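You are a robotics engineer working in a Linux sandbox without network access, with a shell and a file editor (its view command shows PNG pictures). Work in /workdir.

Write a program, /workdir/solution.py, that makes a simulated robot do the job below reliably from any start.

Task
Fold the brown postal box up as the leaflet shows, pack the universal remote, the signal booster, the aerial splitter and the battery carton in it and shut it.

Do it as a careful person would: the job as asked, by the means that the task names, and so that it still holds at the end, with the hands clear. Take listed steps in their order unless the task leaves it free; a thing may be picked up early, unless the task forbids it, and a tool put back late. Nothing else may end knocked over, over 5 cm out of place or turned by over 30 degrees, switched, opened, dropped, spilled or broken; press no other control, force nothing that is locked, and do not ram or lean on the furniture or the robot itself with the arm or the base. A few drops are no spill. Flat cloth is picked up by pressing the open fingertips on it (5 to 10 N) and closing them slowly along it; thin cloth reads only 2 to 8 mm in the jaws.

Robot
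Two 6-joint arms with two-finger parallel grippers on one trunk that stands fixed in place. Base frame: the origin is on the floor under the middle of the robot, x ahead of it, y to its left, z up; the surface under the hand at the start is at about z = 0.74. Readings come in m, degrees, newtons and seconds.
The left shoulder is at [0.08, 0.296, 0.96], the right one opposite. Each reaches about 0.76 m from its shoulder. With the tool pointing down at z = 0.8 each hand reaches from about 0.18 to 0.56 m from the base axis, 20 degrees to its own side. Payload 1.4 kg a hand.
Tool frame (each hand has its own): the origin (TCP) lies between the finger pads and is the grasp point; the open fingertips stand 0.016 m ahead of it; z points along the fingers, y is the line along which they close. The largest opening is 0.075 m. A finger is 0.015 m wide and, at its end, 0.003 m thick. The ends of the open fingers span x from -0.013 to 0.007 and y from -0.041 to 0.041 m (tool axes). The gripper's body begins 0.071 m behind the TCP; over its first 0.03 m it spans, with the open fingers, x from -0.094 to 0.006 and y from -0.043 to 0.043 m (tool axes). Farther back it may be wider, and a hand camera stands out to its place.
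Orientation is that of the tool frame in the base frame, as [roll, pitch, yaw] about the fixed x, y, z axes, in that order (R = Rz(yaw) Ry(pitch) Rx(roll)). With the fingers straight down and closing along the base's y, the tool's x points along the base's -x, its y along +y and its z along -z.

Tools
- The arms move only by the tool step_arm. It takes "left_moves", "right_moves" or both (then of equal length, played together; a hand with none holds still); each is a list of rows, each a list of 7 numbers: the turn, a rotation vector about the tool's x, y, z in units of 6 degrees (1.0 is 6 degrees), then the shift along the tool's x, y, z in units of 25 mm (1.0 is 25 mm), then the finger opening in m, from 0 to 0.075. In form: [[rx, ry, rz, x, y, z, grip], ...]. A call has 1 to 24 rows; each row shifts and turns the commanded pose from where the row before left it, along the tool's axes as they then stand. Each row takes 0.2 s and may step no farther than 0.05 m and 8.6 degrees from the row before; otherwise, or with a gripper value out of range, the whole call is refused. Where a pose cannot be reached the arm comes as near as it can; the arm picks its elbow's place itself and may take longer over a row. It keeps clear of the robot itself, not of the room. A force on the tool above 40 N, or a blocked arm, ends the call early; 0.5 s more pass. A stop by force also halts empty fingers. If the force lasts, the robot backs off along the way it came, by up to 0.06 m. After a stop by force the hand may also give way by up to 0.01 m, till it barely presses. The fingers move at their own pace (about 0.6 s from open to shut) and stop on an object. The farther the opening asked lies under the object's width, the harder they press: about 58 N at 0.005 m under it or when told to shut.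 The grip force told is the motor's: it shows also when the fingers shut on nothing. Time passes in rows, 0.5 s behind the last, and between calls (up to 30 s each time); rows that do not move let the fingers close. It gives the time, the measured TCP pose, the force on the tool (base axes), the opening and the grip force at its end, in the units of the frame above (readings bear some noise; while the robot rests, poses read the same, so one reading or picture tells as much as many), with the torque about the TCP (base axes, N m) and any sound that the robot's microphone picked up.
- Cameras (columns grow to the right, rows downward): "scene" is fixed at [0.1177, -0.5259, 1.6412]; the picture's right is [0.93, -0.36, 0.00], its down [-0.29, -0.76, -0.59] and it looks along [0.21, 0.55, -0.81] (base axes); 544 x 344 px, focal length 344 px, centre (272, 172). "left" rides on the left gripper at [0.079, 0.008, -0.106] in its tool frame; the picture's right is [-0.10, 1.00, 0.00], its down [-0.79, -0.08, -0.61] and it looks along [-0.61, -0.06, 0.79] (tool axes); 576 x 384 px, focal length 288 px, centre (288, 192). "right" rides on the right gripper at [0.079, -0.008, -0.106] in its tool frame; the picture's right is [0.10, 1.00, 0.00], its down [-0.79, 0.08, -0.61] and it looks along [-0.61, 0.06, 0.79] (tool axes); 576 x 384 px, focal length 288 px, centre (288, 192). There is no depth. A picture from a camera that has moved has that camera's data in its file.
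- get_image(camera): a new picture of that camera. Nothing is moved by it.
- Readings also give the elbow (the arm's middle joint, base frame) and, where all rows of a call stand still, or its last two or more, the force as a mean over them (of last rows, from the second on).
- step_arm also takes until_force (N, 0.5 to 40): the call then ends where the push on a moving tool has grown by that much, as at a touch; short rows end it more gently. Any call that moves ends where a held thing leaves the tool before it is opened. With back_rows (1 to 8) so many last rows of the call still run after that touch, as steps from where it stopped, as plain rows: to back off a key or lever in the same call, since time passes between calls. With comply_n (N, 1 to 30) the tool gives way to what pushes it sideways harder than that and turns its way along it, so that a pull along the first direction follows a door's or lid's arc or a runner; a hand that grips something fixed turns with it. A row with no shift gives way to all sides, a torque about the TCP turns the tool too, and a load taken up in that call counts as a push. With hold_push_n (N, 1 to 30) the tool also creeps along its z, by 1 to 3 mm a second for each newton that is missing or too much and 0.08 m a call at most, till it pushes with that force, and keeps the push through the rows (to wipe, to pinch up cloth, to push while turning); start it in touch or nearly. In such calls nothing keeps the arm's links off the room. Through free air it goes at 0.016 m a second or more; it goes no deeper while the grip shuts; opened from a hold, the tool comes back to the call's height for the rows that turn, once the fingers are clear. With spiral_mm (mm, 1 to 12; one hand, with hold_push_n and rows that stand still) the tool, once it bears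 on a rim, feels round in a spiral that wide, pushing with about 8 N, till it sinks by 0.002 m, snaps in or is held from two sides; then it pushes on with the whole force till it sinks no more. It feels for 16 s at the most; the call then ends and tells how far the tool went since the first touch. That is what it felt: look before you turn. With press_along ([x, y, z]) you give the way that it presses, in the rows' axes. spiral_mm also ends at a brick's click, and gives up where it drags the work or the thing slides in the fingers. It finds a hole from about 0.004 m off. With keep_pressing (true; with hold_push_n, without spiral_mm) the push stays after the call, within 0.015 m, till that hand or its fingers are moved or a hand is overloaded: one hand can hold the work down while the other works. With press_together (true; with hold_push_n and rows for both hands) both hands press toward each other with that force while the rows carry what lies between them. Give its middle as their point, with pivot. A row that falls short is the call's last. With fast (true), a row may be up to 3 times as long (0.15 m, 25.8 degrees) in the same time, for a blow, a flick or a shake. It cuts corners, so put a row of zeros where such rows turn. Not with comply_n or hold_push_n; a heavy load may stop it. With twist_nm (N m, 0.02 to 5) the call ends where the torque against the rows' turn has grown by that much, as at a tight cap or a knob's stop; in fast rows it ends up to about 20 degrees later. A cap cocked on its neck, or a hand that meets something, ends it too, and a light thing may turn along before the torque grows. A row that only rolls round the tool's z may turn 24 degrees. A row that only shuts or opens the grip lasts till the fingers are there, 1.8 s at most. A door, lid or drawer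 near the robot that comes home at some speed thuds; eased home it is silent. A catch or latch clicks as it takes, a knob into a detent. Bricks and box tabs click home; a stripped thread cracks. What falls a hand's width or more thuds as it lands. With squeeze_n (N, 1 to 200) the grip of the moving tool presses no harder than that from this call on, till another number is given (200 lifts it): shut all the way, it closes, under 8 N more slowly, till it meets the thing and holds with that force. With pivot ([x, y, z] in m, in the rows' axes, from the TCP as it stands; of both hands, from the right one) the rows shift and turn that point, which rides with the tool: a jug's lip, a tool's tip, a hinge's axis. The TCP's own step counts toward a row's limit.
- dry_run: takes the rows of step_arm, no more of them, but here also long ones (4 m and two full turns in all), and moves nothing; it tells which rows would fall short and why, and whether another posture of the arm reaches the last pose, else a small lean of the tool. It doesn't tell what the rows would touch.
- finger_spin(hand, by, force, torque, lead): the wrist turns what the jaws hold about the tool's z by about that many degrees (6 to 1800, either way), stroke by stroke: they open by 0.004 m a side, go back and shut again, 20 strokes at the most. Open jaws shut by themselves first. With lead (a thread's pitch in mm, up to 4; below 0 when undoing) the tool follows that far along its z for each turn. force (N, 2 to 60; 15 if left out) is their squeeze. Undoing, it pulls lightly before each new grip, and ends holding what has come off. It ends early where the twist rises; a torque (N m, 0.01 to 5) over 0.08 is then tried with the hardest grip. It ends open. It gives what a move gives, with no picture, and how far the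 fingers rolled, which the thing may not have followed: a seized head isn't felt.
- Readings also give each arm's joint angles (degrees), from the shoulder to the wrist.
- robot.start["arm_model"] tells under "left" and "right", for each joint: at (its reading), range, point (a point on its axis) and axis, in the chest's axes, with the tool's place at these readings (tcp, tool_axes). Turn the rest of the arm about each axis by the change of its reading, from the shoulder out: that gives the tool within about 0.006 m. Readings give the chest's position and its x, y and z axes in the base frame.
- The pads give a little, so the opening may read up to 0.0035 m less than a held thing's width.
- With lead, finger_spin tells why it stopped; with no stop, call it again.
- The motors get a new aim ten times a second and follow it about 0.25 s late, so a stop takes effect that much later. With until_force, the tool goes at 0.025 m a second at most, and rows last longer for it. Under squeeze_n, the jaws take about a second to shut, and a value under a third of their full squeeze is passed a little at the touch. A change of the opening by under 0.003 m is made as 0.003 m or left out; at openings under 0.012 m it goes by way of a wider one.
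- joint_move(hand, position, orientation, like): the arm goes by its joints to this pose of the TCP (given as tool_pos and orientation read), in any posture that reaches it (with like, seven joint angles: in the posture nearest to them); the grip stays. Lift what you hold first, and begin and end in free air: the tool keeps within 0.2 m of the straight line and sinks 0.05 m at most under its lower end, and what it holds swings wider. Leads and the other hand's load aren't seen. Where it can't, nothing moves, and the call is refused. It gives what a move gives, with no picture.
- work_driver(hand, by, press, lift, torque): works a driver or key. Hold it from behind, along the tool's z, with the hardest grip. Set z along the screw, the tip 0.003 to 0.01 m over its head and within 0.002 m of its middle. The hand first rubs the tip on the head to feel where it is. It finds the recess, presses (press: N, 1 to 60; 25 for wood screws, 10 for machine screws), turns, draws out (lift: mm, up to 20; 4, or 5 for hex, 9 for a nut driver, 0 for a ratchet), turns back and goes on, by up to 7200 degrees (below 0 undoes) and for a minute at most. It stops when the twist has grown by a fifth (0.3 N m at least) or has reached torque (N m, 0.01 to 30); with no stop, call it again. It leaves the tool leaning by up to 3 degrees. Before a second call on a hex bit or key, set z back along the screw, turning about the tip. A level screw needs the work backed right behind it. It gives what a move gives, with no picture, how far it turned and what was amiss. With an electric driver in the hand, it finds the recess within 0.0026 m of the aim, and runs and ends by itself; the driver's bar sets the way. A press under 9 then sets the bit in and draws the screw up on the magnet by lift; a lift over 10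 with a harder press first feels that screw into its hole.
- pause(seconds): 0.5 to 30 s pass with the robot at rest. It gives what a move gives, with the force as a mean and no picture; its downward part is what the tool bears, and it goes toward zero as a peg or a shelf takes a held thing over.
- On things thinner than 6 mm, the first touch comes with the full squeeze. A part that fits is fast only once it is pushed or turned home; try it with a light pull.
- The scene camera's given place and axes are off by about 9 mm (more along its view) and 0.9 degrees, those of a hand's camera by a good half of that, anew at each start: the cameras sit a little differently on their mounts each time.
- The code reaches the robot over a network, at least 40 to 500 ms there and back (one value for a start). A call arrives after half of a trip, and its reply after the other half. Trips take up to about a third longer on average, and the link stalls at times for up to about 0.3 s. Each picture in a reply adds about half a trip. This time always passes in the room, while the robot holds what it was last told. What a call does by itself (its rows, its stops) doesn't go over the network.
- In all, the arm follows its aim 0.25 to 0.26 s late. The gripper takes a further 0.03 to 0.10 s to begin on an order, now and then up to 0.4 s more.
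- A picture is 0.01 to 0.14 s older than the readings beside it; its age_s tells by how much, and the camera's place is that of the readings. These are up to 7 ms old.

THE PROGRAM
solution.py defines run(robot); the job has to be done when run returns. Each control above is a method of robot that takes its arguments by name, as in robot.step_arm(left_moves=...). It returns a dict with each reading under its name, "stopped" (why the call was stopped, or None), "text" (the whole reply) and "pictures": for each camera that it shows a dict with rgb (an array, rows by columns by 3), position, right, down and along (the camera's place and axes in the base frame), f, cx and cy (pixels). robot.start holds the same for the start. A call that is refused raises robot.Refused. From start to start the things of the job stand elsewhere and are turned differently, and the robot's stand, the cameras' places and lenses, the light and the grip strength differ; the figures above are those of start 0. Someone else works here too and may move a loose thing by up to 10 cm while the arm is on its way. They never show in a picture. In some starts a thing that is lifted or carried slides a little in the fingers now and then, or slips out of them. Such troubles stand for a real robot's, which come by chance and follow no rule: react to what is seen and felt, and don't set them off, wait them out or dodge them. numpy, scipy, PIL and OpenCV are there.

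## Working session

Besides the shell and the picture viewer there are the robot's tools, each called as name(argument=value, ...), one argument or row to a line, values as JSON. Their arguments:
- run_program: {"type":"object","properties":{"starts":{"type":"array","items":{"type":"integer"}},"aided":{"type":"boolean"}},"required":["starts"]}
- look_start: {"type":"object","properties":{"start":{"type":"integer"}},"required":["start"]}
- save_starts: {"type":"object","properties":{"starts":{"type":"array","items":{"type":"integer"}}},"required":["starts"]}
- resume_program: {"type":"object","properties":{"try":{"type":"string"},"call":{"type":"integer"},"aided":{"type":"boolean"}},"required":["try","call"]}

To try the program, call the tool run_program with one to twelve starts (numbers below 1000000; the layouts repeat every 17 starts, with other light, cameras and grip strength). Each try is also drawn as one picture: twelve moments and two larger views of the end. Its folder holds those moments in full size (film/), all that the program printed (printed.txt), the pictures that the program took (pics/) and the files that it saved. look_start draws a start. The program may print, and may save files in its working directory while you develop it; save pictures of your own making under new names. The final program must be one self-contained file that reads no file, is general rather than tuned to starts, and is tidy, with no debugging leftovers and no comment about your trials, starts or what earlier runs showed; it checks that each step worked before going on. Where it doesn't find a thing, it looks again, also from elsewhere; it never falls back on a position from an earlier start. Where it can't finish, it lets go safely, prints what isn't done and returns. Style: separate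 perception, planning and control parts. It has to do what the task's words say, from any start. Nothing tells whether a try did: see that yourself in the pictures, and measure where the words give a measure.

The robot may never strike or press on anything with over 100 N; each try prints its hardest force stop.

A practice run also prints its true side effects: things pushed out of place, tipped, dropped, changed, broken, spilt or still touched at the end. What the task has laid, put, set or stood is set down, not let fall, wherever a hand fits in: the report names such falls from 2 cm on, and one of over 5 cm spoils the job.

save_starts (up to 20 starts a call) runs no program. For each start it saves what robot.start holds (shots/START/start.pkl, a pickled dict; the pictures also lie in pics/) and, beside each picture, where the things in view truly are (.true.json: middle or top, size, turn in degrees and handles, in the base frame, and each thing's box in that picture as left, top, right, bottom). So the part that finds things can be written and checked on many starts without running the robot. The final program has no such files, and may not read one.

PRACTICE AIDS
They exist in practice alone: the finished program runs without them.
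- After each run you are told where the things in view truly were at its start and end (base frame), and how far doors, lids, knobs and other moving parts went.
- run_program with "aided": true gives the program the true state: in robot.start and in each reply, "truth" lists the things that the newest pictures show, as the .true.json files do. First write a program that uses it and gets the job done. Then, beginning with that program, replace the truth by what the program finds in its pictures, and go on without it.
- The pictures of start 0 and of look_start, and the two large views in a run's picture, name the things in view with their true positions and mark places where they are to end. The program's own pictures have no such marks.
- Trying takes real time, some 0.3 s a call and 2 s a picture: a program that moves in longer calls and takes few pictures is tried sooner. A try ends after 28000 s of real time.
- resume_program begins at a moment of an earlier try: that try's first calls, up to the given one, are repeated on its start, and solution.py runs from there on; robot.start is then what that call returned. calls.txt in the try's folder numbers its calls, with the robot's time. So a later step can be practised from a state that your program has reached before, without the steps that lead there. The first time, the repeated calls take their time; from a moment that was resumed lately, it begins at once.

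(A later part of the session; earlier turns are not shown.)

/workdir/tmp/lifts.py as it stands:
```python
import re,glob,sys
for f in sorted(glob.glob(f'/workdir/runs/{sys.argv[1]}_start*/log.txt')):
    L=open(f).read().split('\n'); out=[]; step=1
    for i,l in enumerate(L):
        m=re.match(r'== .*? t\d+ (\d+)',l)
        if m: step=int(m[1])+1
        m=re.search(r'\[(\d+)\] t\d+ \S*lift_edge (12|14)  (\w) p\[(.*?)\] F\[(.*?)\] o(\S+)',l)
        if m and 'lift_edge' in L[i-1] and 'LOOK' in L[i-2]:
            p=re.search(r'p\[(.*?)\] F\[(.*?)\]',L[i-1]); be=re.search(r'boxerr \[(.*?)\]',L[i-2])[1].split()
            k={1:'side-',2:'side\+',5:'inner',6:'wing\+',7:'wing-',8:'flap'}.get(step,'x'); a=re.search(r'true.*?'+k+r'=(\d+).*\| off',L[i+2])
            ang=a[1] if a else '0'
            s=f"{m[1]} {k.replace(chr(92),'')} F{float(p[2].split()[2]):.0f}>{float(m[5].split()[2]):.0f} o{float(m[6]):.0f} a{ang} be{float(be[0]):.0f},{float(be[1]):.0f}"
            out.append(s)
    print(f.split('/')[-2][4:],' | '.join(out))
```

```bash
cd /workdir && cat src/control.py && cat dev/wrap.py && cat tmp/lg
```

```text
from perception import *

# ======================================================================================================================
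# Control
# ======================================================================================================================


class Trouble(Exception):
    """A step has not worked out."""


class Aim:
    """A wanted tool pose in the base frame, with the opening and the force that a point of the tool is to exert."""

    def __init__(self, T, grip=None, force=(0, 0, 0), point=TIP):
        self.T, self.grip, self.force, self.point = T, grip, np.array(force, float), point


class Arm:
    """One arm's readings, its calibration, and the pose that it was last told."""

    def __init__(self, name, start):
        self.name = name
        self.update(start)
        self.commanded, self.grip, self.adrift = self.read, OPEN, False
        self.given_mount = self.mount = inv(self.read) @ Shot(name, start['pictures'][name]).camera
        self.offsets, self.gains, self.hidden = np.zeros(6), np.ones(3), None
        self.shift, self.twist = vec(), np.eye(3)

    def update(self, reading):
        own = {key[len(self.name) + 1:]: value for key, value in reading.items() if key.startswith(self.name)}
        self.read = pose(own['tool_pos'], Rotation.from_euler('xyz', own['orientation'], degrees=True).as_matrix())
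        self.joints = inverse(self.name, self.read)
        if self.joints is None:
            self.joints = np.delete(own['joint angles'], 2)
        self.opening, self.force = own['opening'], np.array(own.get('mean force', own['wrist_force']))

    def modelled(self, joints):
        return forward(self.name, joints + self.offsets + sag(self.name, joints))

    def pose(self):
        """Where the tool truly is: by the calibration, and by what the last look has added to it."""
        T = self.modelled(self.joints)
        return pose(T[:3, 3] + self.shift, self.twist @ T[:3, :3])

    def command(self, aim):
        """The pose to command so that the soft joints put the tool at the aim and exert its force there."""
        T = pose(aim.T[:3, 3] - self.shift, self.twist.T @ aim.T[:3, :3])
        q = inverse(self.name, T)
        if q is None:
            raise Trouble(f'the {self.name} arm cannot reach {T[:3, 3].round(2)}')
        torque = jacobian(self.name, q).T @ np.r_[aim.force, np.cross(T[:3, :3] @ aim.point, aim.force)]
        q = q - self.offsets - sag(self.name, q) + np.degrees(torque / JOINT_STIFFNESS)
        return forward(self.name, np.clip(q, JOINT_LIMITS[:, 0] + 1.5, JOINT_LIMITS[:, 1] - 1.5))

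    def track(self, aims, step, by_joints):
        """The rows' poses and openings that lead through the aims."""
        rows, last, grip = [], self.commanded, self.grip
        for aim in aims if isinstance(aims, list) else [aims]:
            T, before, grip = self.command(aim), grip, grip if aim.grip is None else aim.grip
            a, b = inverse(self.name, last), inverse(self.name, T)
            if b is None:
                raise Trouble(f'the {self.name} arm cannot reach {T[:3, 3].round(2)}')
            for count in range(1, 200):
                shares = np.arange(count + 1) / count
                way = [forward(self.name, a + t * (b - a)) if by_joints and a is not None else blend(last, T, t)
                       for t in shares]
                if all(distance <= step and angle <= 8 for distance, angle in map(gap, way, way[1:])):
                    break
            rows += [(P, before + t * (grip - before) if grip else 0) for P, t in zip(way[1:], shares[1:])]
            last = T
        return rows

    def row(self, T, grip):
        """The step_arm row toward a pose."""
        distance, angle = gap(self.commanded, T)
        T = blend(self.commanded, T, 1 / max(1, distance / 0.049, angle / 8.5))
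        D = inv(self.commanded) @ T
        self.commanded, self.grip = T, float(np.clip(grip, 0, OPEN))
        return [*(log_rot(D[:3, :3]) / 6).tolist(), *(D[:3, 3] / 0.025).tolist(), self.grip]


class Rig:
    """The robot: moves both arms and takes pictures."""

    def __init__(self, robot):
        self.robot = robot
        self.arms = {name: Arm(name, robot.start) for name in SIDE}
        self.clicks, self.carrying, self.grasp = 0, None, None

    def other(self, arm):
        return self.arms['left' if arm.name == 'right' else 'right']

    def note(self, reading):
        self.clicks += reading['text'].count('click')
        for arm in self.arms.values():
            arm.update(reading)
        return reading

    def play(self, tracks, **options):
        """Plays {arm: [(pose, opening), ...]}, a row for each."""
        count = max(len(track) for track in tracks.values())
        tracks = {arm: track + track[-1:] * (count - len(track)) for arm, track in tracks.items()}
        done = 0
        while done < count:
            rows = {arm.name + '_moves': [arm.row(*row) for row in track[done:done + 24]] for arm, track in tracks.items()}
            reading = self.note(self.robot.step_arm(**rows, **options))
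            short = re.search(r'(left|right) hand out of reach.*?row (\d+).*?short by ([\d.]+) m and ([\d.]+)', reading['text'])
            if reading['stopped']:
                for arm in self.arms.values():      # a stop leaves both arms where they are, so both are led on again
                    tracks.setdefault(arm, [(arm.commanded, arm.grip)] * count)
                    arm.commanded, arm.adrift = arm.read, True
                if 'held thing' not in reading['stopped']:
                    raise Trouble(reading['stopped'])
                if self.carrying:
                    raise Trouble(f'the {self.carrying} slipped out of the fingers')
                row = re.search(r'row (\d+)', reading['stopped'])
                done = min(done + max(1, int(row.group(1)) - 1 if row else 1), count - 1)
            elif short:
                done += int(short.group(2))
                for arm, track in tracks.items():
                    arm.commanded, arm.adrift = track[done - 1][0], True
                if float(short.group(3)) > 0.006 or float(short.group(4)) > 3:
                    self.arms[short.group(1)].commanded = self.arms[short.group(1)].read
                    raise Trouble(f'the {short.group(1)} arm cannot take a pose')
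            else:
                done += 24

    def anchor(self, arm):
        """After a stop the rows go on from a pose that is only roughly known; a move by the joints sets it anew."""
        T = arm.commanded
        angles = Rotation.from_matrix(T[:3, :3]).as_euler('xyz', degrees=True)
        try:
            self.note(self.robot.joint_move(hand=arm.name, position=T[:3, 3].tolist(), orientation=angles.tolist(),
                                            like=np.insert(arm.joints, 2, 0).tolist()))
            arm.adrift = False
        except self.robot.Refused:
            pass

    def move(self, plans, step=0.03, rest=0, by_joints=False, **options):
        """Leads each arm through its aims, at most `step` a row, and stays for `rest` rows."""
        tracks = {arm: arm.track(aims, step, by_joints) for arm, aims in plans.items()}
        self.play({arm: rows + rows[-1:] * rest for arm, rows in tracks.items()}, **options)

    def travel(self, plans, rest=0):
        """A longer move through free air."""
        for arm in plans:
            arm.shift, arm.twist = vec(), np.eye(3)
        self.move(plans, step=0.045, rest=rest, by_joints=True)
        for arm in plans:
            if arm.adrift:
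                self.anchor(arm)

    def rise(self, *arms, height=0.11):
        poses = {arm: arm.pose() for arm in arms}
        self.move({arm: Aim(shifted(T, vec(z=max(0, TABLE + height - T[2, 3])))) for arm, T in poses.items()})

    def withdraw(self):
        """Loosens the jaws and draws each hand back along its fingers, wherever a step has left it."""
        self.play({arm: [(arm.commanded, arm.opening + 0.012 * (arm.opening > 0.001))] * 3 for arm in self.arms.values()})
        low = [arm for arm in self.arms.values() if arm.pose()[2, 3] < TABLE + 0.19]
        if low:
            self.move({arm: Aim(arm.pose() @ pose(vec(z=-0.05), np.eye(3))) for arm in low}, step=0.012, squeeze_n=200)

    def wait(self, seconds):
        self.note(self.robot.pause(seconds=seconds))

    def shoot(self, arm):
        shot = Shot(arm.name, self.robot.get_image(camera=arm.name)['pictures'][arm.name], arm.given_mount)
        if shot.joints is None:
            shot.joints = arm.joints
        arm.joints = shot.joints
        return self.located(shot)

    def located(self, shot):
        """The shot with its camera's pose and colours by the calibration."""
        arm = self.arms[shot.name]
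        shot.camera, shot.gains = arm.modelled(shot.joints) @ arm.mount, arm.gains
        if arm.hidden is not None:
            shot.hidden = arm.hidden if arm.opening > OPEN - 0.004 else filled_in(arm.hidden)
        return shot


class Workplace(Rig):
    """The robot with what it knows of the table, the box and the things."""

    def __init__(self, robot):
        super().__init__(robot)
        self.box = self.front_hand = self.lid_hand = self.far_place = self.near_place = None
        self.edge = self.table = self.leaflet = None
        self.folds, self.doubts = dict(FLAT), dict(FLAT)
        self.places, self.packed = {}, []

    def expect(self, angles, doubt):
        self.folds.update(angles)
        self.doubts.update(dict.fromkeys(angles, doubt))

    def aim(self, place, R, point=TIP, grip=None, force=(0, 0, 0)):
        """Puts a point of the tool at a place of the box frame (mm), with the tool's axes R in that frame."""
        handed = np.array([1, np.linalg.det(self.box).round(), 1])
        return Aim(self.box @ pose(np.asarray(place) * MM - R @ point, R * handed), grip, self.box[:3, :3] @ force,
                   point * handed)

    def look(self, arm, guesses=({},), slide=(0.003, 1.0), leeway=0.6):
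        """Brings the box's place, its folds and the arm's pose up to date by a picture from that hand."""
        shot, reaches = self.shoot(arm), (36, 28, 20, 10, 5, 3) if slide[0] > 0.005 else (20, 10, 5, 3)
        fit = max((OutlineFit(shot, shot.camera, self.box, {**self.folds, **guess}, self.doubts, slide, (0.0015, 0.4),
                              reaches) for guess in guesses), key=lambda fit: fit.merit)
        self.fit = fit
        if fit.against > max(15, leeway * fit.support):
            raise Trouble('the box is not where, or not as, it was last seen')
        if fit.support >= 12:
            seen, modelled = fit.camera @ inv(arm.mount), shot.camera @ inv(arm.mount)
            arm.shift, arm.twist = seen[:3, 3] - modelled[:3, 3], seen[:3, :3] @ modelled[:3, :3].T
            self.box, self.folds, shot.camera = fit.box, fit.folds, fit.camera
            self.doubts = {name: doubt and max(doubt, 1.5) for name, doubt in fit.doubts.items()}
        return shot
"""Development wrapper: logs truth against what the program measures, saves states for resuming."""
import sys; sys.path.insert(0,'/workdir/src')
import pickle, traceback, time
from job import *
import control, job
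np.set_printoptions(precision=1,suppress=True,linewidth=200)
NAMES={'inner wall':'inner','wall top':'rim','lid flap':'flap','front wall':'front','lid':'lid','back wall':'back'}
LOG=open('log.txt','w'); SHOTS=[]; STATES={}; TRACE={}; TRACE_KEYS=[]
def log(*a): print(*a,file=LOG,flush=True)
class Spy:
    def __init__(s,robot,base): s.r=robot; s.base=base; s.start=robot.start; s.Refused=robot.Refused; s.truth={}; s.w=None; s.t=0; s.fresh={}; s.fmax=0
    @property
    def n(s): return s.r._n-1+s.base
    def __getattr__(s,k):
        f=getattr(s.r,k)
        def call(**kw):
            w=s.w
            if w is not None and s.t:
                pass
            r=f(**kw); s.t=r.get('time',s.t)
            if r.get('truth'): s.fresh={t['name']:t for t in r['truth']}; s.truth.update(s.fresh)
            if k=='joint_move': log(f'  [{s.n}] ANCHOR',kw['hand'],(np.array(r[kw['hand']+'_tool_pos'])-kw['position'])*1000)
            if k=='step_arm':
                who=[x.name for x in traceback.extract_stack()[:-1] if 'src/' in x.filename and x.name not in('play','move','travel','<lambda>','run_there')][-2:]
                txt=''
                for h in SIDE:
                    if h+'_moves' in kw: txt+=' %s p%s F%s o%.1f'%(h[0],(np.array(r[h+'_tool_pos'])-[0,0,.74])*1000,np.array(r[h+'_wrist_force']).round(),r[h+'_opening']*1000)+(' G%.0f'%r[h+'_grasp_force'] if r[h+'_opening']>.001 and r[h+'_grasp_force']>2 else '')
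                if 'click' in r['text']: txt+=' CLICK*%d'%r['text'].count('click')
                if TRACE and any(k_ in '/'.join(who) for k_ in TRACE):
                    cam=TRACE[[k_ for k_ in TRACE if k_ in '/'.join(who)][0]]
                    q=s.r.get_image(camera=cam); s.fresh={t['name']:t for t in q['truth']}; s.truth.update(s.fresh)
                    txt+=' >> '+fs(true_folds(w),TRACE_KEYS or None)
                    sh=Shot(cam,q['pictures'][cam]); sh.n=s.n; SHOTS.append(sh)
                log(f'  [{s.n}] t{s.t:.0f}','/'.join(who),len(kw.get('left_moves') or kw['right_moves']),txt,r['stopped'] or '',r.get('sound') or '', re.search(r'.*out of reach.*',r['text']).group(0)[:300] if 'out of reach' in r['text'] else '')
            return r
        return call
def true_folds(w,fresh=True):
    T=w.robot.fresh if fresh else w.robot.truth; out={}; far='left' if np.linalg.det(w.box)>0 else 'right'
    for k,t in T.items():
        if 'now' not in t: continue
        k=k.replace('brown postal box ',''); a,_,b=k.partition(' ')
        out[(b.replace('lid ','')+('-' if a==far else '+')) if a in('left','right') else NAMES.get(k,k)]=t['now']
    return out
def true_box(w):
    t=w.robot.truth.get('brown postal box')
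    return t and box_frame(*t['centre'][:2],t['yaw']+90)
def fs(d,keys=None): return ' '.join('%s=%.0f'%(k.replace('front ','f').replace('back ','b'),v) for k,v in d.items() if abs(v)>1 and (keys is None or k in keys))
_look=Workplace.look
def look(w,arm,*a,**k):
    before=(w.box,dict(w.folds),dict(w.doubts))
    try: return _look(w,arm,*a,**k)
    finally:
        f=w.fit; tb=true_box(w); txt=''
        if tb is not None and hasattr(w,'gauge'):
            e=inv(w.gauge@tb)@w.box; txt='boxerr %s %.1f'%(e[:2,3]/MM,heading(e[:,0]))
        tf=true_folds(w); bad={k:w.folds[k] for k in tf if abs(tf[k]-w.folds[k])>5}
        log(f'  [{w.robot.n}] LOOK {arm.name[0]} sup {f.support} ag {f.against} shift',arm.shift/MM,'dbox',(inv(before[0])@w.box)[:2,3]/MM,txt,'| true',fs(tf),'| off',{k:round(v) for k,v in bad.items()})
        SHOTS[-1].ctx=before; SHOTS[-1].args=(a,k); SHOTS[-1].tf=tf
Workplace.look=look
_shoot=Rig.shoot
def shoot(w,arm):
    s=_shoot(w,arm); s.cam0=s.camera; s.n=w.robot.n; s.truth=w.robot.fresh; SHOTS.append(s); return s
Rig.shoot=shoot
import handling
_sight=handling.sight
def sight(w,arm,name,*a):
    s=_sight(w,arm,name,*a); t=w.robot.truth.get(name)
    txt='none' if s is None else 'q%.1f ov%.2f sh%.2f moved %s'%(s.quality,s.overlap,s.share,(s.place[:2,3]-w.places[name][:2,3])/MM)
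    if s is not None and t: txt+=' err %s'%((s.place[:3,3]-apply(w.gauge,t['centre']))[:2]/MM)
    log(f'  [{w.robot.n}] SIGHT {arm.name[0]} {name}',txt); return s
handling.sight=sight
def save(w,key):
    r=w.robot; w.robot=None; f=getattr(w,'fit',None); w.fit=None
    STATES[key]=(r.n,pickle.dumps(w)); w.robot=r; w.fit=f
    pickle.dump(STATES,open('states.pkl','wb'))
def restore(robot,folder,key):
    n,blob=pickle.load(open(f'/workdir/runs/{folder}/states.pkl','rb'))[key]
    w=pickle.loads(blob); [a.__dict__.setdefault('adrift',False) for a in w.arms.values()]; w.robot=Spy(robot,0); w.robot.base=n-w.robot.n; w.robot.w=w
    return w
def fresh(robot):
    w=Workplace(Spy(robot,0)); w.robot.w=w; return w
def report(w,tag):
    tb=true_box(w); txt=''
    if tb is not None and w.box is not None:
        if not hasattr(w,'gauge'): w.gauge=w.box@inv(tb)
        txt='box(%.0f,%.0f,%.0f) '%(*w.box[:2,3]/MM,heading(w.box[:,1]))+fs(true_folds(w,False))
        for n in w.packed:
            t=w.robot.truth[n]; txt+=' %s%s/%.0f'%(n[-4:],apply(inv(tb),t['centre'])/MM,wrap(t['yaw']-heading(tb[:,0]),90))
    log(f'== [{w.robot.n}] t{w.robot.t:.0f} {tag}:',txt)
    return txt
def dump():
    for s in SHOTS:
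        s.__dict__.pop('card_and_background',None)
        if s.rgb.ndim==3: s.rgb=cv2.imencode('.jpg',s.rgb[...,::-1],[cv2.IMWRITE_JPEG_QUALITY,97,cv2.IMWRITE_JPEG_SAMPLING_FACTOR,cv2.IMWRITE_JPEG_SAMPLING_FACTOR_444])[1].ravel()
    pickle.dump(SHOTS,open('shots.pkl','wb'))
def _print(*a):
    e=sys.exc_info()[1]
    where=[(x.name,x.lineno) for x in traceback.extract_tb(e.__traceback__)[2:-1]] if e else ''
    log('TROUBLE',*a,where); NOTES.append('[%d] %s'%(W[0].robot.n,str(a[0])[:110]))
job.print=_print; NOTES=[]; W=[None]
def steps(w,first=0,last=99):
    k=first; W[0]=w; txt=''
    try:
        for k,step in list(enumerate(STEPS))[first:last+1]:
            save(w,k); ok=carry_out(w,*step); txt=report(w,f'{k} {step[0]}')
            if not ok: print('FAILED',k,NOTES); return
        save(w,k+1); print('OK',k,NOTES,fs(true_folds(w,False)))
    except Exception as e:
        print('CRASH',k,repr(e),NOTES,[(x.name,x.lineno) for x in traceback.extract_tb(e.__traceback__)[1:]]); traceback.print_exc(file=LOG)
    finally: dump()
#!/bin/bash
# lg run from to [pattern]
awk -v a=$2 -v b=$3 '{if(match($0,/\[[0-9]+\]/)){n=substr($0,RSTART+1,RLENGTH-2)+0}; if(n>=a&&n<=b)print}' /workdir/runs/$1/log.txt | grep -E "${4:-.}" | sed -E 's/\. / /g; s/\.\]/]/g; s/ +/ /g; s/\[ /[/g; s/ \]/]/g; s/boxerr/be/; s/back ear/bear/g; s/front ear/fear/g' | cut -c1-${W:-150}
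```

```bash
cd /workdir && for s in 6 8 11 12 13 14 15 16; do echo "== $s"; grep -n -E "CLICK|TROUBLE" runs/054_start$s/log.txt | cut -c1-200 | head -12; done; ls runs/054_start6
```

```text
== 6
36:TROUBLE looking the table over: cannot find the universal remote []
288:  [348] t628 fold_front/lock_front 11  l p[374.1 122.7  22.1] F[-0.  1. 15.] o9.4 G11 CLICK*2   
305:TROUBLE folding the lid's near wing: the box is not where, or not as, it was last seen [('fold_wing', 357), ('fold_lid_panel', 345), ('start', 118), ('lift_edge', 93), ('look', 51)]
381:TROUBLE folding the lid's near wing: the wing+ does not stay up [('fold_wing', 357)]
438:TROUBLE folding the lid's near wing: the wing+ does not stay up [('fold_wing', 357)]
666:TROUBLE shutting the lid: the lid does not stay shut [('shut_lid', 452)]
686:TROUBLE shutting the lid: the box is not where, or not as, it was last seen [('shut_lid', 432), ('look', 51)]
705:TROUBLE shutting the lid: the box is not where, or not as, it was last seen [('settle', 16), ('bring_box', 75), ('slide_box', 50), ('look', 51)]
724:TROUBLE shutting the lid: the box is not where, or not as, it was last seen [('settle', 16), ('bring_box', 75), ('slide_box', 50), ('look', 51)]
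== 8
216:  [230] t387 fold_front/lock_front 11  l p[373.5 125.5  21.4] F[-1. -1. 14.] o9.2 G12 CLICK*2   
233:TROUBLE folding the lid's near wing: the box is not where, or not as, it was last seen [('fold_wing', 357), ('fold_lid_panel', 345), ('start', 118), ('lift_edge', 93), ('look', 51)]
309:TROUBLE folding the lid's near wing: the wing+ does not stay up [('fold_wing', 357)]
366:TROUBLE folding the lid's near wing: the wing+ does not stay up [('fold_wing', 357)]
414:TROUBLE folding the lid's near wing: the wing+ does not stay up [('fold_wing', 357)]
== 11
202:  [218] t425 fold_front/lock_front 11  l p[373.1 120.3  19.9] F[ 0. -1. 14.] o9.1 G11 CLICK*2   
219:TROUBLE folding the lid's near wing: the box is not where, or not as, it was last seen [('fold_wing', 357), ('fold_lid_panel', 345), ('start', 118), ('lift_edge', 93), ('look', 51)]
== 12
218:  [234] t446 fold_front/lock_front 11  l p[394.3 119.   19.1] F[-2.  2. 12.] o9.3 G10 CLICK*2   
235:TROUBLE folding the lid's near wing: the box is not where, or not as, it was last seen [('fold_wing', 357), ('fold_lid_panel', 345), ('start', 118), ('lift_edge', 93), ('look', 51)]
261:TROUBLE folding the lid's near wing: the box is not where, or not as, it was last seen [('settle', 16), ('bring_box', 75), ('slide_box', 50), ('look', 51)]
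280:TROUBLE folding the lid's near wing: the box is not where, or not as, it was last seen [('settle', 16), ('bring_box', 75), ('slide_box', 50), ('look', 51)]
346:TROUBLE folding the lid's near wing: the wing+ does not stay up [('fold_wing', 357)]
== 13
197:TROUBLE folding and locking the front wall: stopped in row 12 (left hand): the force on the tool passed its limit at 55 N (the readings are from after the stop); the commanded pose is now the meas
299:TROUBLE folding and locking the front wall: the tabs of the front wall have not clicked []
381:TROUBLE folding and locking the front wall: the tabs of the front wall have not clicked []
452:TROUBLE folding and locking the front wall: the tabs of the front wall have not clicked []
== 14
193:  [208] t375 fold_front/lock_front 11  l p[392.1  96.4  19.7] F[-0.  1. 17.] o9.2 G11 CLICK*2   
210:TROUBLE folding the lid's near wing: the box is not where, or not as, it was last seen [('fold_wing', 357), ('fold_lid_panel', 345), ('start', 118), ('lift_edge', 93), ('look', 51)]
228:TROUBLE folding the lid's near wing: the box is not where, or not as, it was last seen [('look_closely', 133), ('look_over', 124), ('look', 51)]
243:TROUBLE folding the lid's near wing: the box is not where, or not as, it was last seen [('look_closely', 133), ('look_over', 124), ('look', 51)]
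273:TROUBLE folding the lid's near wing: cannot find the signal booster [('settle', 14), ('set_aside', 117), ('locate', 29)]
== 15
221:  [243] t391 fold_front/lock_front 11  l p[391.1  99.8  26.2] F[-0.  0. 26.] o9.1 G19 CLICK*2   
237:TROUBLE folding the lid's near wing: the box is not where, or not as, it was last seen [('fold_wing', 357), ('fold_lid_panel', 345), ('start', 118), ('lift_edge', 93), ('look', 51)]
255:TROUBLE folding the lid's near wing: the box is not where, or not as, it was last seen [('look_closely', 133), ('look_over', 124), ('look', 51)]
270:TROUBLE folding the lid's near wing: the box is not where, or not as, it was last seen [('look_closely', 133), ('look_over', 124), ('look', 51)]
285:TROUBLE folding the lid's near wing: the box is not where, or not as, it was last seen [('look_closely', 133), ('look_over', 124), ('look', 51)]
== 16
167:TROUBLE folding the ears in: stopped in row 22 (right hand): the force on the tool passed its limit at 44 N (the readings are from after the stop); the commanded pose is now the measured one [('fo
250:  [264] t550 fold_front/lock_front 12  l p[400.5 107.1  22.4] F[-1. -0. 18.] o9.2 G12 CLICK*2   
267:TROUBLE folding the lid's near wing: the box is not where, or not as, it was last seen [('fold_wing', 357), ('fold_lid_panel', 345), ('start', 118), ('lift_edge', 93), ('look', 51)]
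322:TROUBLE folding the lid's near wing: cannot find the aerial splitter [('settle', 14), ('set_aside', 117), ('locate', 29)]
340:TROUBLE folding the lid's near wing: the box is not where, or not as, it was last seen [('settle', 16), ('bring_box', 75), ('slide_box', 50), ('look', 51)]
359:TROUBLE folding the lid's near wing: the box is not where, or not as, it was last seen [('settle', 16), ('bring_box', 75), ('slide_box', 50), ('look', 51)]
calls.txt
film
film.png
log.txt
pics
printed.txt
shots.pkl
solution.py
states.pkl
```

```bash
cd /workdir && W=190 tmp/lg 054_start8 222 247; echo; W=190 tmp/lg 054_start15 236 259; grep -n -i "click" runs/054_start8/calls.txt | cut -c1-400 | head
```

```text
 [222] t371 fold_front/tuck_front 5 l p[373.1 114 50] F[-3 2 5] o40.7 
 [223] t373 fold_front/tuck_front 8 l p[371.8 111 29.1] F[-2 3 6] o35.3 
 [224] t376 fold_front/tuck_front 5 l p[372.1 117.4 28.8] F[4 -1 4] o22.9 G10 
 [225] t378 fold_front/lock_front 8 l p[372.1 124 29.4] F[4 -3 4] o8.5 G51 
 [226] t379 lock_front/let_go 4 l p[372.3 124.1 28.1] F[2 -0 -0] o17.5 
 [227] t380 lock_front/let_go 1 l p[372.2 124.1 28.1] F[1 -1 -0] o17.5 
 [228] t381 fold_front/lock_front 2 l p[372.6 124.4 31.9] F[1 -1 -1] o17.5 
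 [229] t384 fold_front/lock_front 8 l p[373.7 124.6 33.3] F[1 -2 0] o9.2 G12 
 [230] t387 fold_front/lock_front 11 l p[373.5 125.5 21.4] F[-1 -1 14] o9.2 G12 CLICK*2 
 [231] t388 fold_front/lock_front 2 l p[373 124.3 24.1] F[-2 1 -2] o9.2 G12 
 [232] t389 lock_front/let_go 4 l p[372.3 124.8 25.4] F[1 -0 -2] o22.1 
 [233] t390 lock_front/let_go 1 l p[372.3 124.8 25.5] F[0 -0 -3] o22.1 
 [234] t392 fold_front/lock_front 9 l p[353 129.5 77.1] F[-2 -0 -10] o9.7 G52 
 [235] t396 fold_front/lock_front 13 l p[349.5 131.6 64] F[-1 -2 19] o10.1 G51 
 [236] t397 fold_front/lock_front 2 l p[352.8 127.5 78.4] F[-6 -1 -12] o7.9 G51 
 [237] t398 lock_front/rise 2 l p[352 127.6 108.5] F[0 0 0] o0.0 stopped in row 2 (left hand): the held thing left the tool; the commanded pose is now the measured one 
 [238] t399 lock_front/rise 1 l p[354.7 127 111.1] F[-3 1 0] o0.0 r p[376.3 19.4 11.8] F[2 -2 17] o0.0 
 [239] t401 fold_front/__exit__ 5 r p[364.5 15.3 17] F[4 2 -1] o0.0 
 [240] t402 fold_front/__exit__ 4 r p[367 -3.7 105.5] F[1 2 -1] o0.0 
== [240] t402 5 folding and locking the front wall: box(394,37,-91) bear+=87 fear+=88 inner=66 side+=88 rim=48 bear-=88 front=52 side-=89 fear-=89
 [241] t404 fold_wing/fold_lid_panel 7 l p[371.2 2.6 139] F[-5 5 -0] o0.0 
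 [243] t408 start/lift_edge 13 r p[280.6 -190 87.9] F[2 2 -2] o74.9 
 [244] ANCHOR right [-1.7 -1.6 -0.4]
 [245] t410 start/lift_edge 4 r p[283.5 -192.4 30] F[-0 1 2] o74.9 
 [246] LOOK r sup 0 ag 87 shift [0 0 0] dbox [0 0] be [14.4 20.4] -32.7 | true bear+=87 side+=88 bear-=88 inner=66 fear+=88 rim=48 side-=89 front=52 | off {'inner': 89, 'rim': 89, 'front': 8
TROUBLE folding the lid's near wing: the box is not where, or not as, it was last seen [('fold_wing', 357), ('fold_lid_panel', 345), ('start', 118), ('lift_edge', 93), ('look', 51)]
 [247] t411 free_hands/withdraw 3 l p[373.2 -5.4 143] F[-2 1 0] o0.0 r p[283.6 -192.3 29.9] F[-0 1 2] o74.9 

 [236] t378 fold_front/tuck_front 8 l p[390.5 85.6 28.7] F[-3 2 6] o36.5 
 [237] t380 fold_front/tuck_front 6 l p[392.1 93.2 28.3] F[4 -1 6] o23.2 G6 
 [238] t383 fold_front/lock_front 8 l p[391.6 98.8 28.7] F[-1 1 4] o8.7 G29 
 [239] t384 lock_front/let_go 4 l p[391.7 99.6 28.4] F[-0 -0 1] o16.7 
 [240] t385 lock_front/let_go 1 l p[391.6 99.6 28.3] F[1 -0 1] o16.7 
 [241] t386 fold_front/lock_front 2 l p[392 97.5 31] F[-0 0 -2] o16.7 
 [242] t389 fold_front/lock_front 8 l p[391.4 99.2 31.8] F[-5 3 -0] o8.7 G18 
 [243] t391 fold_front/lock_front 11 l p[391.1 99.8 26.2] F[-0 0 26] o9.1 G19 CLICK*2 
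 [244] t392 fold_front/lock_front 2 l p[391.8 99.1 29.3] F[3 -1 7] o9.1 G18 
 [245] t394 lock_front/let_go 4 l p[393.3 99.1 28.4] F[-3 2 1] o22.0 
 [246] t395 lock_front/let_go 1 l p[393.3 99.1 28.4] F[-2 1 1] o22.0 
 [247] t397 fold_front/lock_front 9 l p[375.4 105.8 75.5] F[-1 -3 -7] o9.5 G54 
 [248] t400 fold_front/lock_front 13 l p[371.7 107.7 60.8] F[-2 -1 17] o9.9 G54 
 [249] t402 fold_front/lock_front 2 l p[374.3 103.7 76.3] F[-6 -0 -12] o9.9 G54 
 [250] t402 lock_front/rise 2 l p[373.5 103 99.6] F[1 -3 -17] o9.5 G54 
 [251] t404 fold_front/__exit__ 6 r p[392.5 19.3 34.7] F[5 3 3] o0.0 
 [252] t406 fold_front/__exit__ 4 r p[383.1 -10.3 113.3] F[4 2 -1] o0.0 
== [252] t406 5 folding and locking the front wall: box(399,37,-92) fear+=90 side+=89 rim=70 front=90 inner=108 lid=4 bear+=88 back=3 side-=90 bear-=89 fear-=90
 [253] t408 fold_wing/fold_lid_panel 7 l p[381.2 -5.6 136.6] F[-6 8 -4] o8.4 G54 
 [254] t411 start/lift_edge 13 r p[306.2 -181 88.9] F[7 3 2] o74.5 
 [255] t412 start/lift_edge 4 r p[285.9 -195.4 31.3] F[-0 -0 2] o74.9 stopped in row 4 (left hand): the held thing left the tool; the commanded pose is now the measured one 
 [256] t413 start/lift_edge 1 l p[382.3 -29.9 151.4] F[-2 1 -1] o0.0 r p[286.1 -197 30] F[-0 0 2] o74.9 
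 [257] LOOK r sup 0 ag 70 shift [0 0 0] dbox [0 0] be [-45.6 -160.7] 0.9 | true bear+=66 back=4 inner=79 side+=82 rim=-4 front=52 fear-=89 bear-=88 lid=7 fear+=89 side-=89 | off {'bear+': 88
TROUBLE folding the lid's near wing: the box is not where, or not as, it was last seen [('fold_wing', 357), ('fold_lid_panel', 345), ('start', 118), ('lift_edge', 93), ('look', 51)]
 [258] t414 free_hands/withdraw 3 l p[382.3 -29.9 151.4] F[2 -0 0] o0.0 r p[286.4 -197.3 29.6] F[0 1 2] o74.9 
 [259] t416 free_hands/withdraw 5 l p[386 -3.1 189.2] F[-1 -0 -2] o0.0 r p[284.1 -196.9 79.1] F[-0 -0 -3] o74.9 
```

```bash
cd /workdir && W=230 tmp/lg 054_start13 168 212; echo; W=200 tmp/lg 054_start16 172 186; python3 tmp/lifts.py 054
```

```text
 [168] t288 square_sides/square_side 8 r p[328.1 3.9 45.7] F[-6 -3 0] o40.1 
 [169] t290 square_sides/square_side 3 r p[313.2 7.3 95.6] F[0 0 -2] o40.1 
 [170] t292 square_sides/square_side 9 r p[505.9 7.9 51.2] F[-0 -1 2] o40.1 
 [171] t294 square_sides/square_side 8 r p[486.9 7.6 43.4] F[4 -2 -2] o40.5 
 [172] t296 square_sides/square_side 4 r p[507.3 14 95.2] F[0 -0 -2] o40.1 
 [173] t298 carry_out/square_sides 6 r p[409.8 -48.5 184.9] F[-4 -2 -1] o74.5 
 [174] LOOK r sup 109 ag 1 shift [0.3 -0.2 0.1] dbox [-0.3 2.8] be [0.6 1.7] 0.1 | true fear+=88 side+=89 fear-=87 bear+=88 side-=89 bear-=92 | off {'fear+': 83}
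 [175] t300 square_sides/__exit__ 5 l p[382.9 79.4 20.1] F[1 0 -3] o0.0 
 [176] t301 square_sides/__exit__ 4 l p[384.3 97.6 106.9] F[0 -1 -2] o0.0 
== [176] t301 4 squaring the sides: box(417,32,-89) bear+=88 fear+=88 side+=89 side-=89 fear-=87 bear-=92
 [177] t304 carry_out/fold_front 13 r p[388.4 -123.4 118.5] F[5 2 -1] o0.0 
 [178] t306 fold_front/lift_edge 4 l p[383.9 185.9 89.2] F[-5 0 -0] o75.1 
 [179] t307 fold_front/lift_edge 4 l p[380.9 191 33] F[0 -1 2] o75.1 
 [180] LOOK l sup 83 ag 0 shift [-0 -0.4 1.3] dbox [-1 0.7] be [0.5 0.3] 0.3 | true fear+=88 fear-=87 bear+=88 bear-=92 | off {'fear+': 83}
 [181] t309 fold_front/lift_edge 3 l p[380.9 190.9 25.1] F[-2 0 2] o75.1 
 [182] LOOK l sup 83 ag 0 shift [0.3 -0.3 1.1] dbox [0 0.3] be [0.5 0.6] 0.3 | true fear+=88 fear-=87 bear+=88 bear-=92 | off {'fear+': 83}
 [183] t312 fold_front/lift_edge 9 l p[377.6 194.7 13.7] F[2 -8 31] o74.1 
 [184] t316 fold_front/lift_edge 14 l p[385.3 176 38.8] F[1 -1 29] o60.9 G7 
 [185] t318 fold_front/lift_edge 9 l p[386.9 155.3 56.7] F[-5 3 2] o74.8 
 [186] LOOK l sup 65 ag 3 shift [0.5 -0.8 0.8] dbox [0.1 -1.3] be [-0.2 1.4] 0.2 | true fear+=88 inner=13 fear-=87 bear+=87 side+=89 | off {'fear+': 83}
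 [187] t321 carry_out/fold_front 9 l p[385.2 236 56.8] F[4 1 -2] o0.0 
 [188] t322 fold_front/__enter__ 4 r p[384.8 13.4 89.3] F[-4 -2 -0] o0.0 
 [189] t324 fold_front/__enter__ 3 r p[384.9 15.1 27] F[-0 -0 2] o0.0 
 [190] t326 fold_front/__enter__ 9 r p[383.8 13.3 12.4] F[-2 -2 22] o0.0 
 [191] t328 fold_front/roll_front 5 l p[387.2 246.5 22.4] F[-1 -0 2] o0.0 
 [192] LOOK l sup 76 ag 4 shift [0.5 -0.4 1.6] dbox [0.4 -0.2] be [0.2 1.2] -0.0 | true inner=13 bear+=87 side+=89 bear-=91 fear+=88 side-=89 fear-=87 | off {'fear+': 83}
 [193] t332 fold_front/roll_front 14 l p[392.1 130.6 94.7] F[-2 2 1] o0.0 
 [194] t334 fold_front/roll_front 10 l p[392 115.5 58.5] F[1 -0 6] o50.3 
 [195] t336 fold_front/tuck_front 5 l p[391.7 112.2 45.9] F[-3 2 5] o40.1 
 [196] t338 fold_front/tuck_front 6 l p[392 111.5 26.8] F[1 1 3] o35.0 G3 
 [197] t340 fold_front/tuck_front 5 l p[392.7 117.1 23.2] F[3 -4 -2] o24.1 G17 
 [198] t343 fold_front/lock_front 8 l p[392.4 124.3 22.2] F[2 -2 -9] o8.2 G50 
 [199] t345 lock_front/let_go 4 l p[392.2 121.8 23.9] F[-2 2 -4] o15.6 G3 
 [200] t346 lock_front/let_go 1 l p[392.2 121.8 23.9] F[-4 0 -4] o15.6 G3 
 [201] t347 fold_front/lock_front 2 l p[392.8 122.4 27.1] F[-0 -1 -6] o15.6 G3 
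 [202] t349 fold_front/lock_front 8 l p[392.3 123.6 27.7] F[1 -0 -3] o11.2 G8 
 [203] t352 fold_front/lock_front 11 l p[392.4 125.8 20.4] F[0 -1 18] o8.8 G14 
 [204] t353 fold_front/lock_front 2 l p[391.9 124.7 22.8] F[5 -2 -0] o8.8 G13 
 [205] t355 lock_front/let_go 4 l p[392.4 121.1 24.5] F[-0 -1 -1] o22.1 
 [206] t356 lock_front/let_go 1 l p[392.4 121 24.5] F[1 -1 -1] o22.1 
 [207] t358 fold_front/lock_front 9 l p[371 126.7 72.4] F[0 -6 -13] o8.8 G52 
 [208] t361 fold_front/lock_front 13 l p[367 129.1 53.7] F[-9 -2 3] o8.8 G52 
 [209] t362 fold_front/lock_front 2 l p[369.1 124.9 73.4] F[-5 -3 -17] o9.2 G52 
 [210] t365 fold_front/lock_front 12 l p[389.3 116.9 68.4] F[1 -2 12] o39.8 stopped in row 12 (left hand): the force on the tool passed its limit at 55 N (the readings are from after the stop); the commanded pose is now the measur
TROUBLE folding and locking the front wall: stopped in row 12 (left hand): the force on the tool passed its limit at 55 N (the readings are from after the stop); the commanded pose is now the measured one [('fold_front', 337), ('l
 [211] t367 free_hands/withdraw 3 l p[389.5 114 68.8] F[4 -2 14] o51.7 r p[410.7 23.7 16.5] F[3 -1 4] o0.0 
 [212] t368 free_hands/withdraw 5 l p[387.5 115.3 108.7] F[1 1 -2] o51.7 r p[406.7 -5.9 50.7] F[4 2 -2] o0.0 

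 [172] t354 fold_ears/__enter__ 12 l p[389 69.1 91.8] F[-4 2 1] o0.0 
 [173] t356 fold_ears/__enter__ 3 l p[386.1 70.7 30.9] F[-1 0 1] o0.0 
 [174] t359 fold_ears/__enter__ 9 l p[386 73.8 15.1] F[-1 1 20] o0.0 
 [175] t361 fold_ears/fold_ear 6 r p[534.2 -63.1 89] F[-8 -2 -0] o64.7 
 [176] LOOK r sup 83 ag 0 shift [-0.3 -0.2 1] dbox [0 -1.1] be [2.4 -2.6] -1.1 | true bear-=-20 fear+=89 side+=75 side-=79 fear-=94 | off {}
 [177] t368 fold_ears/fold_ear 24 r p[491.1 -16.1 42.3] F[-6 -1 1] o13.9 
 [178] t369 fold_ears/fold_ear 1 r p[491.4 -16 42.4] F[-4 -2 1] o13.9 
 [179] t372 fold_ears/fold_ear 11 r p[472.3 -65.7 107] F[0 0 -2] o13.9 
 [180] LOOK r sup 99 ag 1 shift [-0.3 0.5 -0.1] dbox [-1 2.3] be [1.5 0.7] -1.0 | true fear+=89 bear-=93 side+=75 fear-=92 side-=81 | off {'bear-': 86}
 [181] t376 fold_ears/fold_ear 7 r p[282.8 -62.6 82.9] F[3 1 -2] o65.1 
 [182] LOOK r sup 63 ag 2 shift [0.2 -0.4 -0.4] dbox [-0.1 -0.9] be [1.3 -0.1] -0.8 | true bear+=-29 fear+=89 side+=75 fear-=93 side-=82 | off {}
 [183] t382 fold_ears/fold_ear 24 r p[332.3 -80.4 32.1] F[-0 -5 10] o14.3 G16 stopped in row 22 (right hand): the force on the tool passed its limit at 44 N (the readings are from after the stop); the
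TROUBLE folding the ears in: stopped in row 22 (right hand): the force on the tool passed its limit at 44 N (the readings are from after the stop); the commanded pose is now the measured one [('fold_e
 [184] t384 free_hands/withdraw 3 l p[391.8 81.8 18.1] F[4 3 7] o0.0 r p[337.5 -72.3 31.3] F[-3 -3 2] o26.8 
 [185] t386 free_hands/withdraw 5 l p[389.8 104.8 56.7] F[1 -0 -1] o0.0 r p[352.2 -84.6 71.9] F[0 0 -2] o26.8 
 [186] t388 free_hands/rise 4 l p[391.8 103.2 160.8] F[-0 1 -2] o0.0 r p[359 -81.1 161.9] F[0 0 -2] o26.8 
start11 72 side- F24>18 o28 a8 be1,1 | 81 side- F24>26 o64 a20 be2,2 | 114 side+ F27>14 o42 a7 be2,3 | 123 side+ F29>25 o60 a18 be0,3 | 199 inner F26>19 o49 a0 be0,-1 | 289 wing+ F28>18 o47 a7 be-0,-3 | 298 wing+ F30>27 o59 a22 be-1,-3 | 322 wing- F29>24 o47 a4 be-1,0 | 331 wing- F28>25 o22 a14 be-0,1 | 355 flap F29>18 o20 a6 be0,-0 | 364 flap F31>26 o62 a24 be1,-1
start12 88 side- F27>25 o44 a6 be0,0 | 97 side- F29>26 o61 a16 be-1,-0 | 130 side+ F30>20 o38 a6 be-1,1 | 139 side+ F30>27 o62 a18 be-0,1 | 215 inner F29>24 o58 a10 be1,3
start13 75 side- F27>27 o66 a15 be3,0 | 108 side+ F26>27 o63 a13 be3,3 | 184 inner F31>29 o61 a13 be0,1
start14 61 side- F25>20 o44 a13 be2,0 | 112 side+ F26>25 o66 a15 be-0,2 | 188 inner F26>25 o63 a0 be-1,1
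start15 115 side- F26>18 o40 a13 be4,2 | 148 side+ F25>22 o63 a13 be3,3 | 224 inner F25>22 o60 a0 be0,1
start16 93 side- F26>22 o43 a8 be2,-1 | 126 side+ F25>25 o52 a0 be2,2 | 135 side+ F28>26 o51 a6 be3,2 | 244 inner F28>30 o66 a0 be-1,-0
start6 202 side- F27>24 o42 a5 be1,-1 | 211 side- F28>22 o60 a17 be0,-0 | 253 side+ F28>24 o62 a13 be1,1 | 329 inner F27>22 o54 a6 be-1,-1 | 518 wing+ F28>17 o44 a9 be-1,-2 | 550 wing- F27>16 o32 a5 be0,-3 | 559 wing- F29>19 o56 a18 be1,-3 | 583 flap F26>21 o57 a4 be-2,-1 | 592 flap F26>23 o63 a20 be-1,-1
start8 84 side- F26>25 o67 a15 be3,2 | 117 side+ F26>22 o47 a8 be2,2 | 126 side+ F26>27 o61 a19 be2,4 | 202 inner F27>24 o51 a0 be-0,1 | 211 inner F28>24 o58 a2 be1,1/workdir/tmp/lifts.py:10: SyntaxWarning: invalid escape sequence '\+'
  k={1:'side-',2:'side\+',5:'inner',6:'wing\+',7:'wing-',8:'flap'}.get(step,'x'); a=re.search(r'true.*?'+k+r'=(\d+).*\| off',L[i+2])
/workdir/tmp/lifts.py:10: SyntaxWarning: invalid escape sequence '\+'
  k={1:'side-',2:'side\+',5:'inner',6:'wing\+',7:'wing-',8:'flap'}.get(step,'x'); a=re.search(r'true.*?'+k+r'=(\d+).*\| off',L[i+2])
```

```bash
cd /workdir && grep -h "passed its limit" runs/04[4-9]*/log.txt runs/05*/log.txt | grep -v TROUBLE | sed -E 's/stopped in row.*limit at/LIM/; s/\(the read.*//' | cut -c1-160; python3 tmp/lifts.py 048 2>/dev/null; cat src/job.py
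```

```text
  [211] t330 fold_front/lock_front 8  l p[389.  117.   63.6] F[ 4. -1. 14.] o36.3 >> rim=79 inner=32 front=79 fear+=89 side+=89 fear-=89 side-=89 LIM 48 N 
FAILED Trouble('LIM 48 N 
  [210] t292 start/lift_edge 8  l p[474.4  84.3  32.3] F[ 2. -3.  9.] o74.7 LIM 40 N 
  [256] t435 start/lift_edge 11  r p[ 503.7 -188.9   20. ] F[-1.  1.  6.] o74.7 LIM 40 N 
  [210] t365 fold_front/lock_front 12  l p[389.3 116.9  68.4] F[ 1. -2. 12.] o39.8 LIM 55 N 
  [183] t382 fold_ears/fold_ear 24  r p[332.3 -80.4  32.1] F[-0. -5. 10.] o14.3 G16 LIM 44 N 
start1 79 side- F27>25 o67 a14 be4,1 | 111 side+ F28>25 o61 a13 be2,3 | 186 inner F29>27 o60 a9 be-1,1 | 218 wing+ F31>22 o51 a10 be-1,-2 | 248 wing- F30>24 o61 a18 be-0,-0 | 271 flap F30>29 o64 a18 be-0,-2
start10 138 side- F30>28 o65 a14 be1,1 | 192 side+ F29>28 o67 a14 be0,3 | 267 inner F31>22 o50 a9 be-1,-0 | 299 wing+ F25>11 o30 a7 be-2,-1
start2 84 side- F27>23 o56 a14 be3,-1 | 116 side+ F26>23 o60 a13 be3,1 | 191 inner F25>25 o60 a6 be-1,0 | 224 wing+ F26>27 o62 a17 be-0,-2 | 247 wing- F31>27 o60 a17 be-2,-1 | 270 flap F27>26 o62 a18 be-2,-0
start3 93 side- F27>24 o45 a13 be0,2 | 125 side+ F30>27 o64 a13 be-1,1 | 200 inner F29>29 o63 a9 be-1,0 | 280 wing+ F30>26 o60 a17 be-1,-2 | 303 wing- F31>26 o3 a7 be-1,-0 | 326 flap F30>22 o21 a8 be0,1
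start4 209 side- F30>27 o65 a0 be3,2 | 272 side+ F29>3 o32 a0 be3,3 | 346 side+ F24>24 o66 a15 be1,4 | 434 inner F29>29 o62 a8 be-1,-0
start5 86 side- F29>18 o19 a0 be2,3 | 95 side- F30>22 o52 a15 be1,1 | 127 side+ F27>29 o63 a13 be0,7 | 202 inner F30>27 o59 a8 be-2,1 | 234 wing+ F26>28 o63 a17 be-1,-0 | 285 wing- F31>26 o48 a8 be1,1 | 308 flap F32>30 o63 a19 be0,1
start7 84 side- F31>28 o65 a14 be2,3 | 138 side+ F26>26 o69 a14 be2,3 | 213 inner F28>24 o56 a7 be-1,1
start9 72 side- F31>27 o63 a13 be-0,1 | 104 side+ F28>30 o67 a14 be-0,2 | 179 inner F30>30 o63 a10 be-1,2
from folding import *

# ======================================================================================================================
# The job
# ======================================================================================================================

ATTEMPTS = 4


def settle(w, *places):
    """Clears the way through these places and slides the box to the first of them."""
    zone = swept_zone([w.box, *places])
    for name in in_the_way(w, zone):
        set_aside(w, name, zone)
        stand_by(w, *w.arms.values())
    bring_box(w, places[0])


def far_side(w):
    settle(w, w.far_place, w.near_place)
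    raise_side(w, -1)


def at_near_place(step, *arguments):
    def run_there(w):
        settle(w, w.near_place)
        step(w, *arguments)
    return run_there


def side_states(s):
    return [{named('side', s): side, named('front ear', s): ear, named('back ear', s): ear}
            for side, ear in ((0, 0), (12, 0), (30, 0), (55, 0), (84, -33))]


def panel_states(name):
    return [{name: angle} for angle in (0, 12, 35, 62, 92)]


# What is done, how, and the states in which a mishap may leave the folds.
STEPS = [('looking the table over', survey, None),
         ('raising the far side', far_side, side_states(-1)),
         ('raising the near side', at_near_place(raise_side, 1), side_states(1)),
         ('folding the ears in', at_near_place(fold_ears), [{'side+': 82, 'side-': 82}]),
         ('squaring the sides', at_near_place(square_sides), [{'side+': 82, 'side-': 82}]),
         ('folding and locking the front wall', at_near_place(fold_front), FRONT_STATES),
         ("folding the lid's near wing", at_near_place(fold_wing, 1), panel_states('wing+')),
         ("folding the lid's far wing", at_near_place(fold_wing, -1), panel_states('wing-')),
         ("folding the lid's flap", at_near_place(fold_flap), panel_states('flap')),
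         *((f'packing the {name}', partial(pack, name=name), [{}]) for name in THINGS),
         ('shutting the lid', at_near_place(shut_lid), LID_STATES)]


def free_hands(w):
    """Puts back what a hand still holds and takes both hands clear of the work."""
    if w.carrying and holds(w):
        set_down(w, w.places[w.carrying])
    w.carrying = None
    w.withdraw()
    w.rise(*w.arms.values(), height=0.16)
    stand_by(w, *w.arms.values())


def carry_out(w, text, step, states):
    """Does a step, after a mishap once more from a fresh look. Returns whether it is done."""
    for attempt in range(ATTEMPTS):
        try:
            if attempt and states:
                find_box_again(w, states)
            step(w)
            return True
        except (Trouble, w.robot.Refused) as trouble:
            print(f'{text}: {trouble}')
        for _ in range(3):
            try:
                free_hands(w)
                break
            except (Trouble, w.robot.Refused) as trouble:
                print(f'freeing the hands: {trouble}')
    return False


def run(robot):
    w = Workplace(robot)
    for k, step in enumerate(STEPS):
        if not carry_out(w, *step):
            print('Not done:', '; '.join(text for text, _, _ in STEPS[k:]))
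            return
    print('The box is folded, packed and shut.')
```

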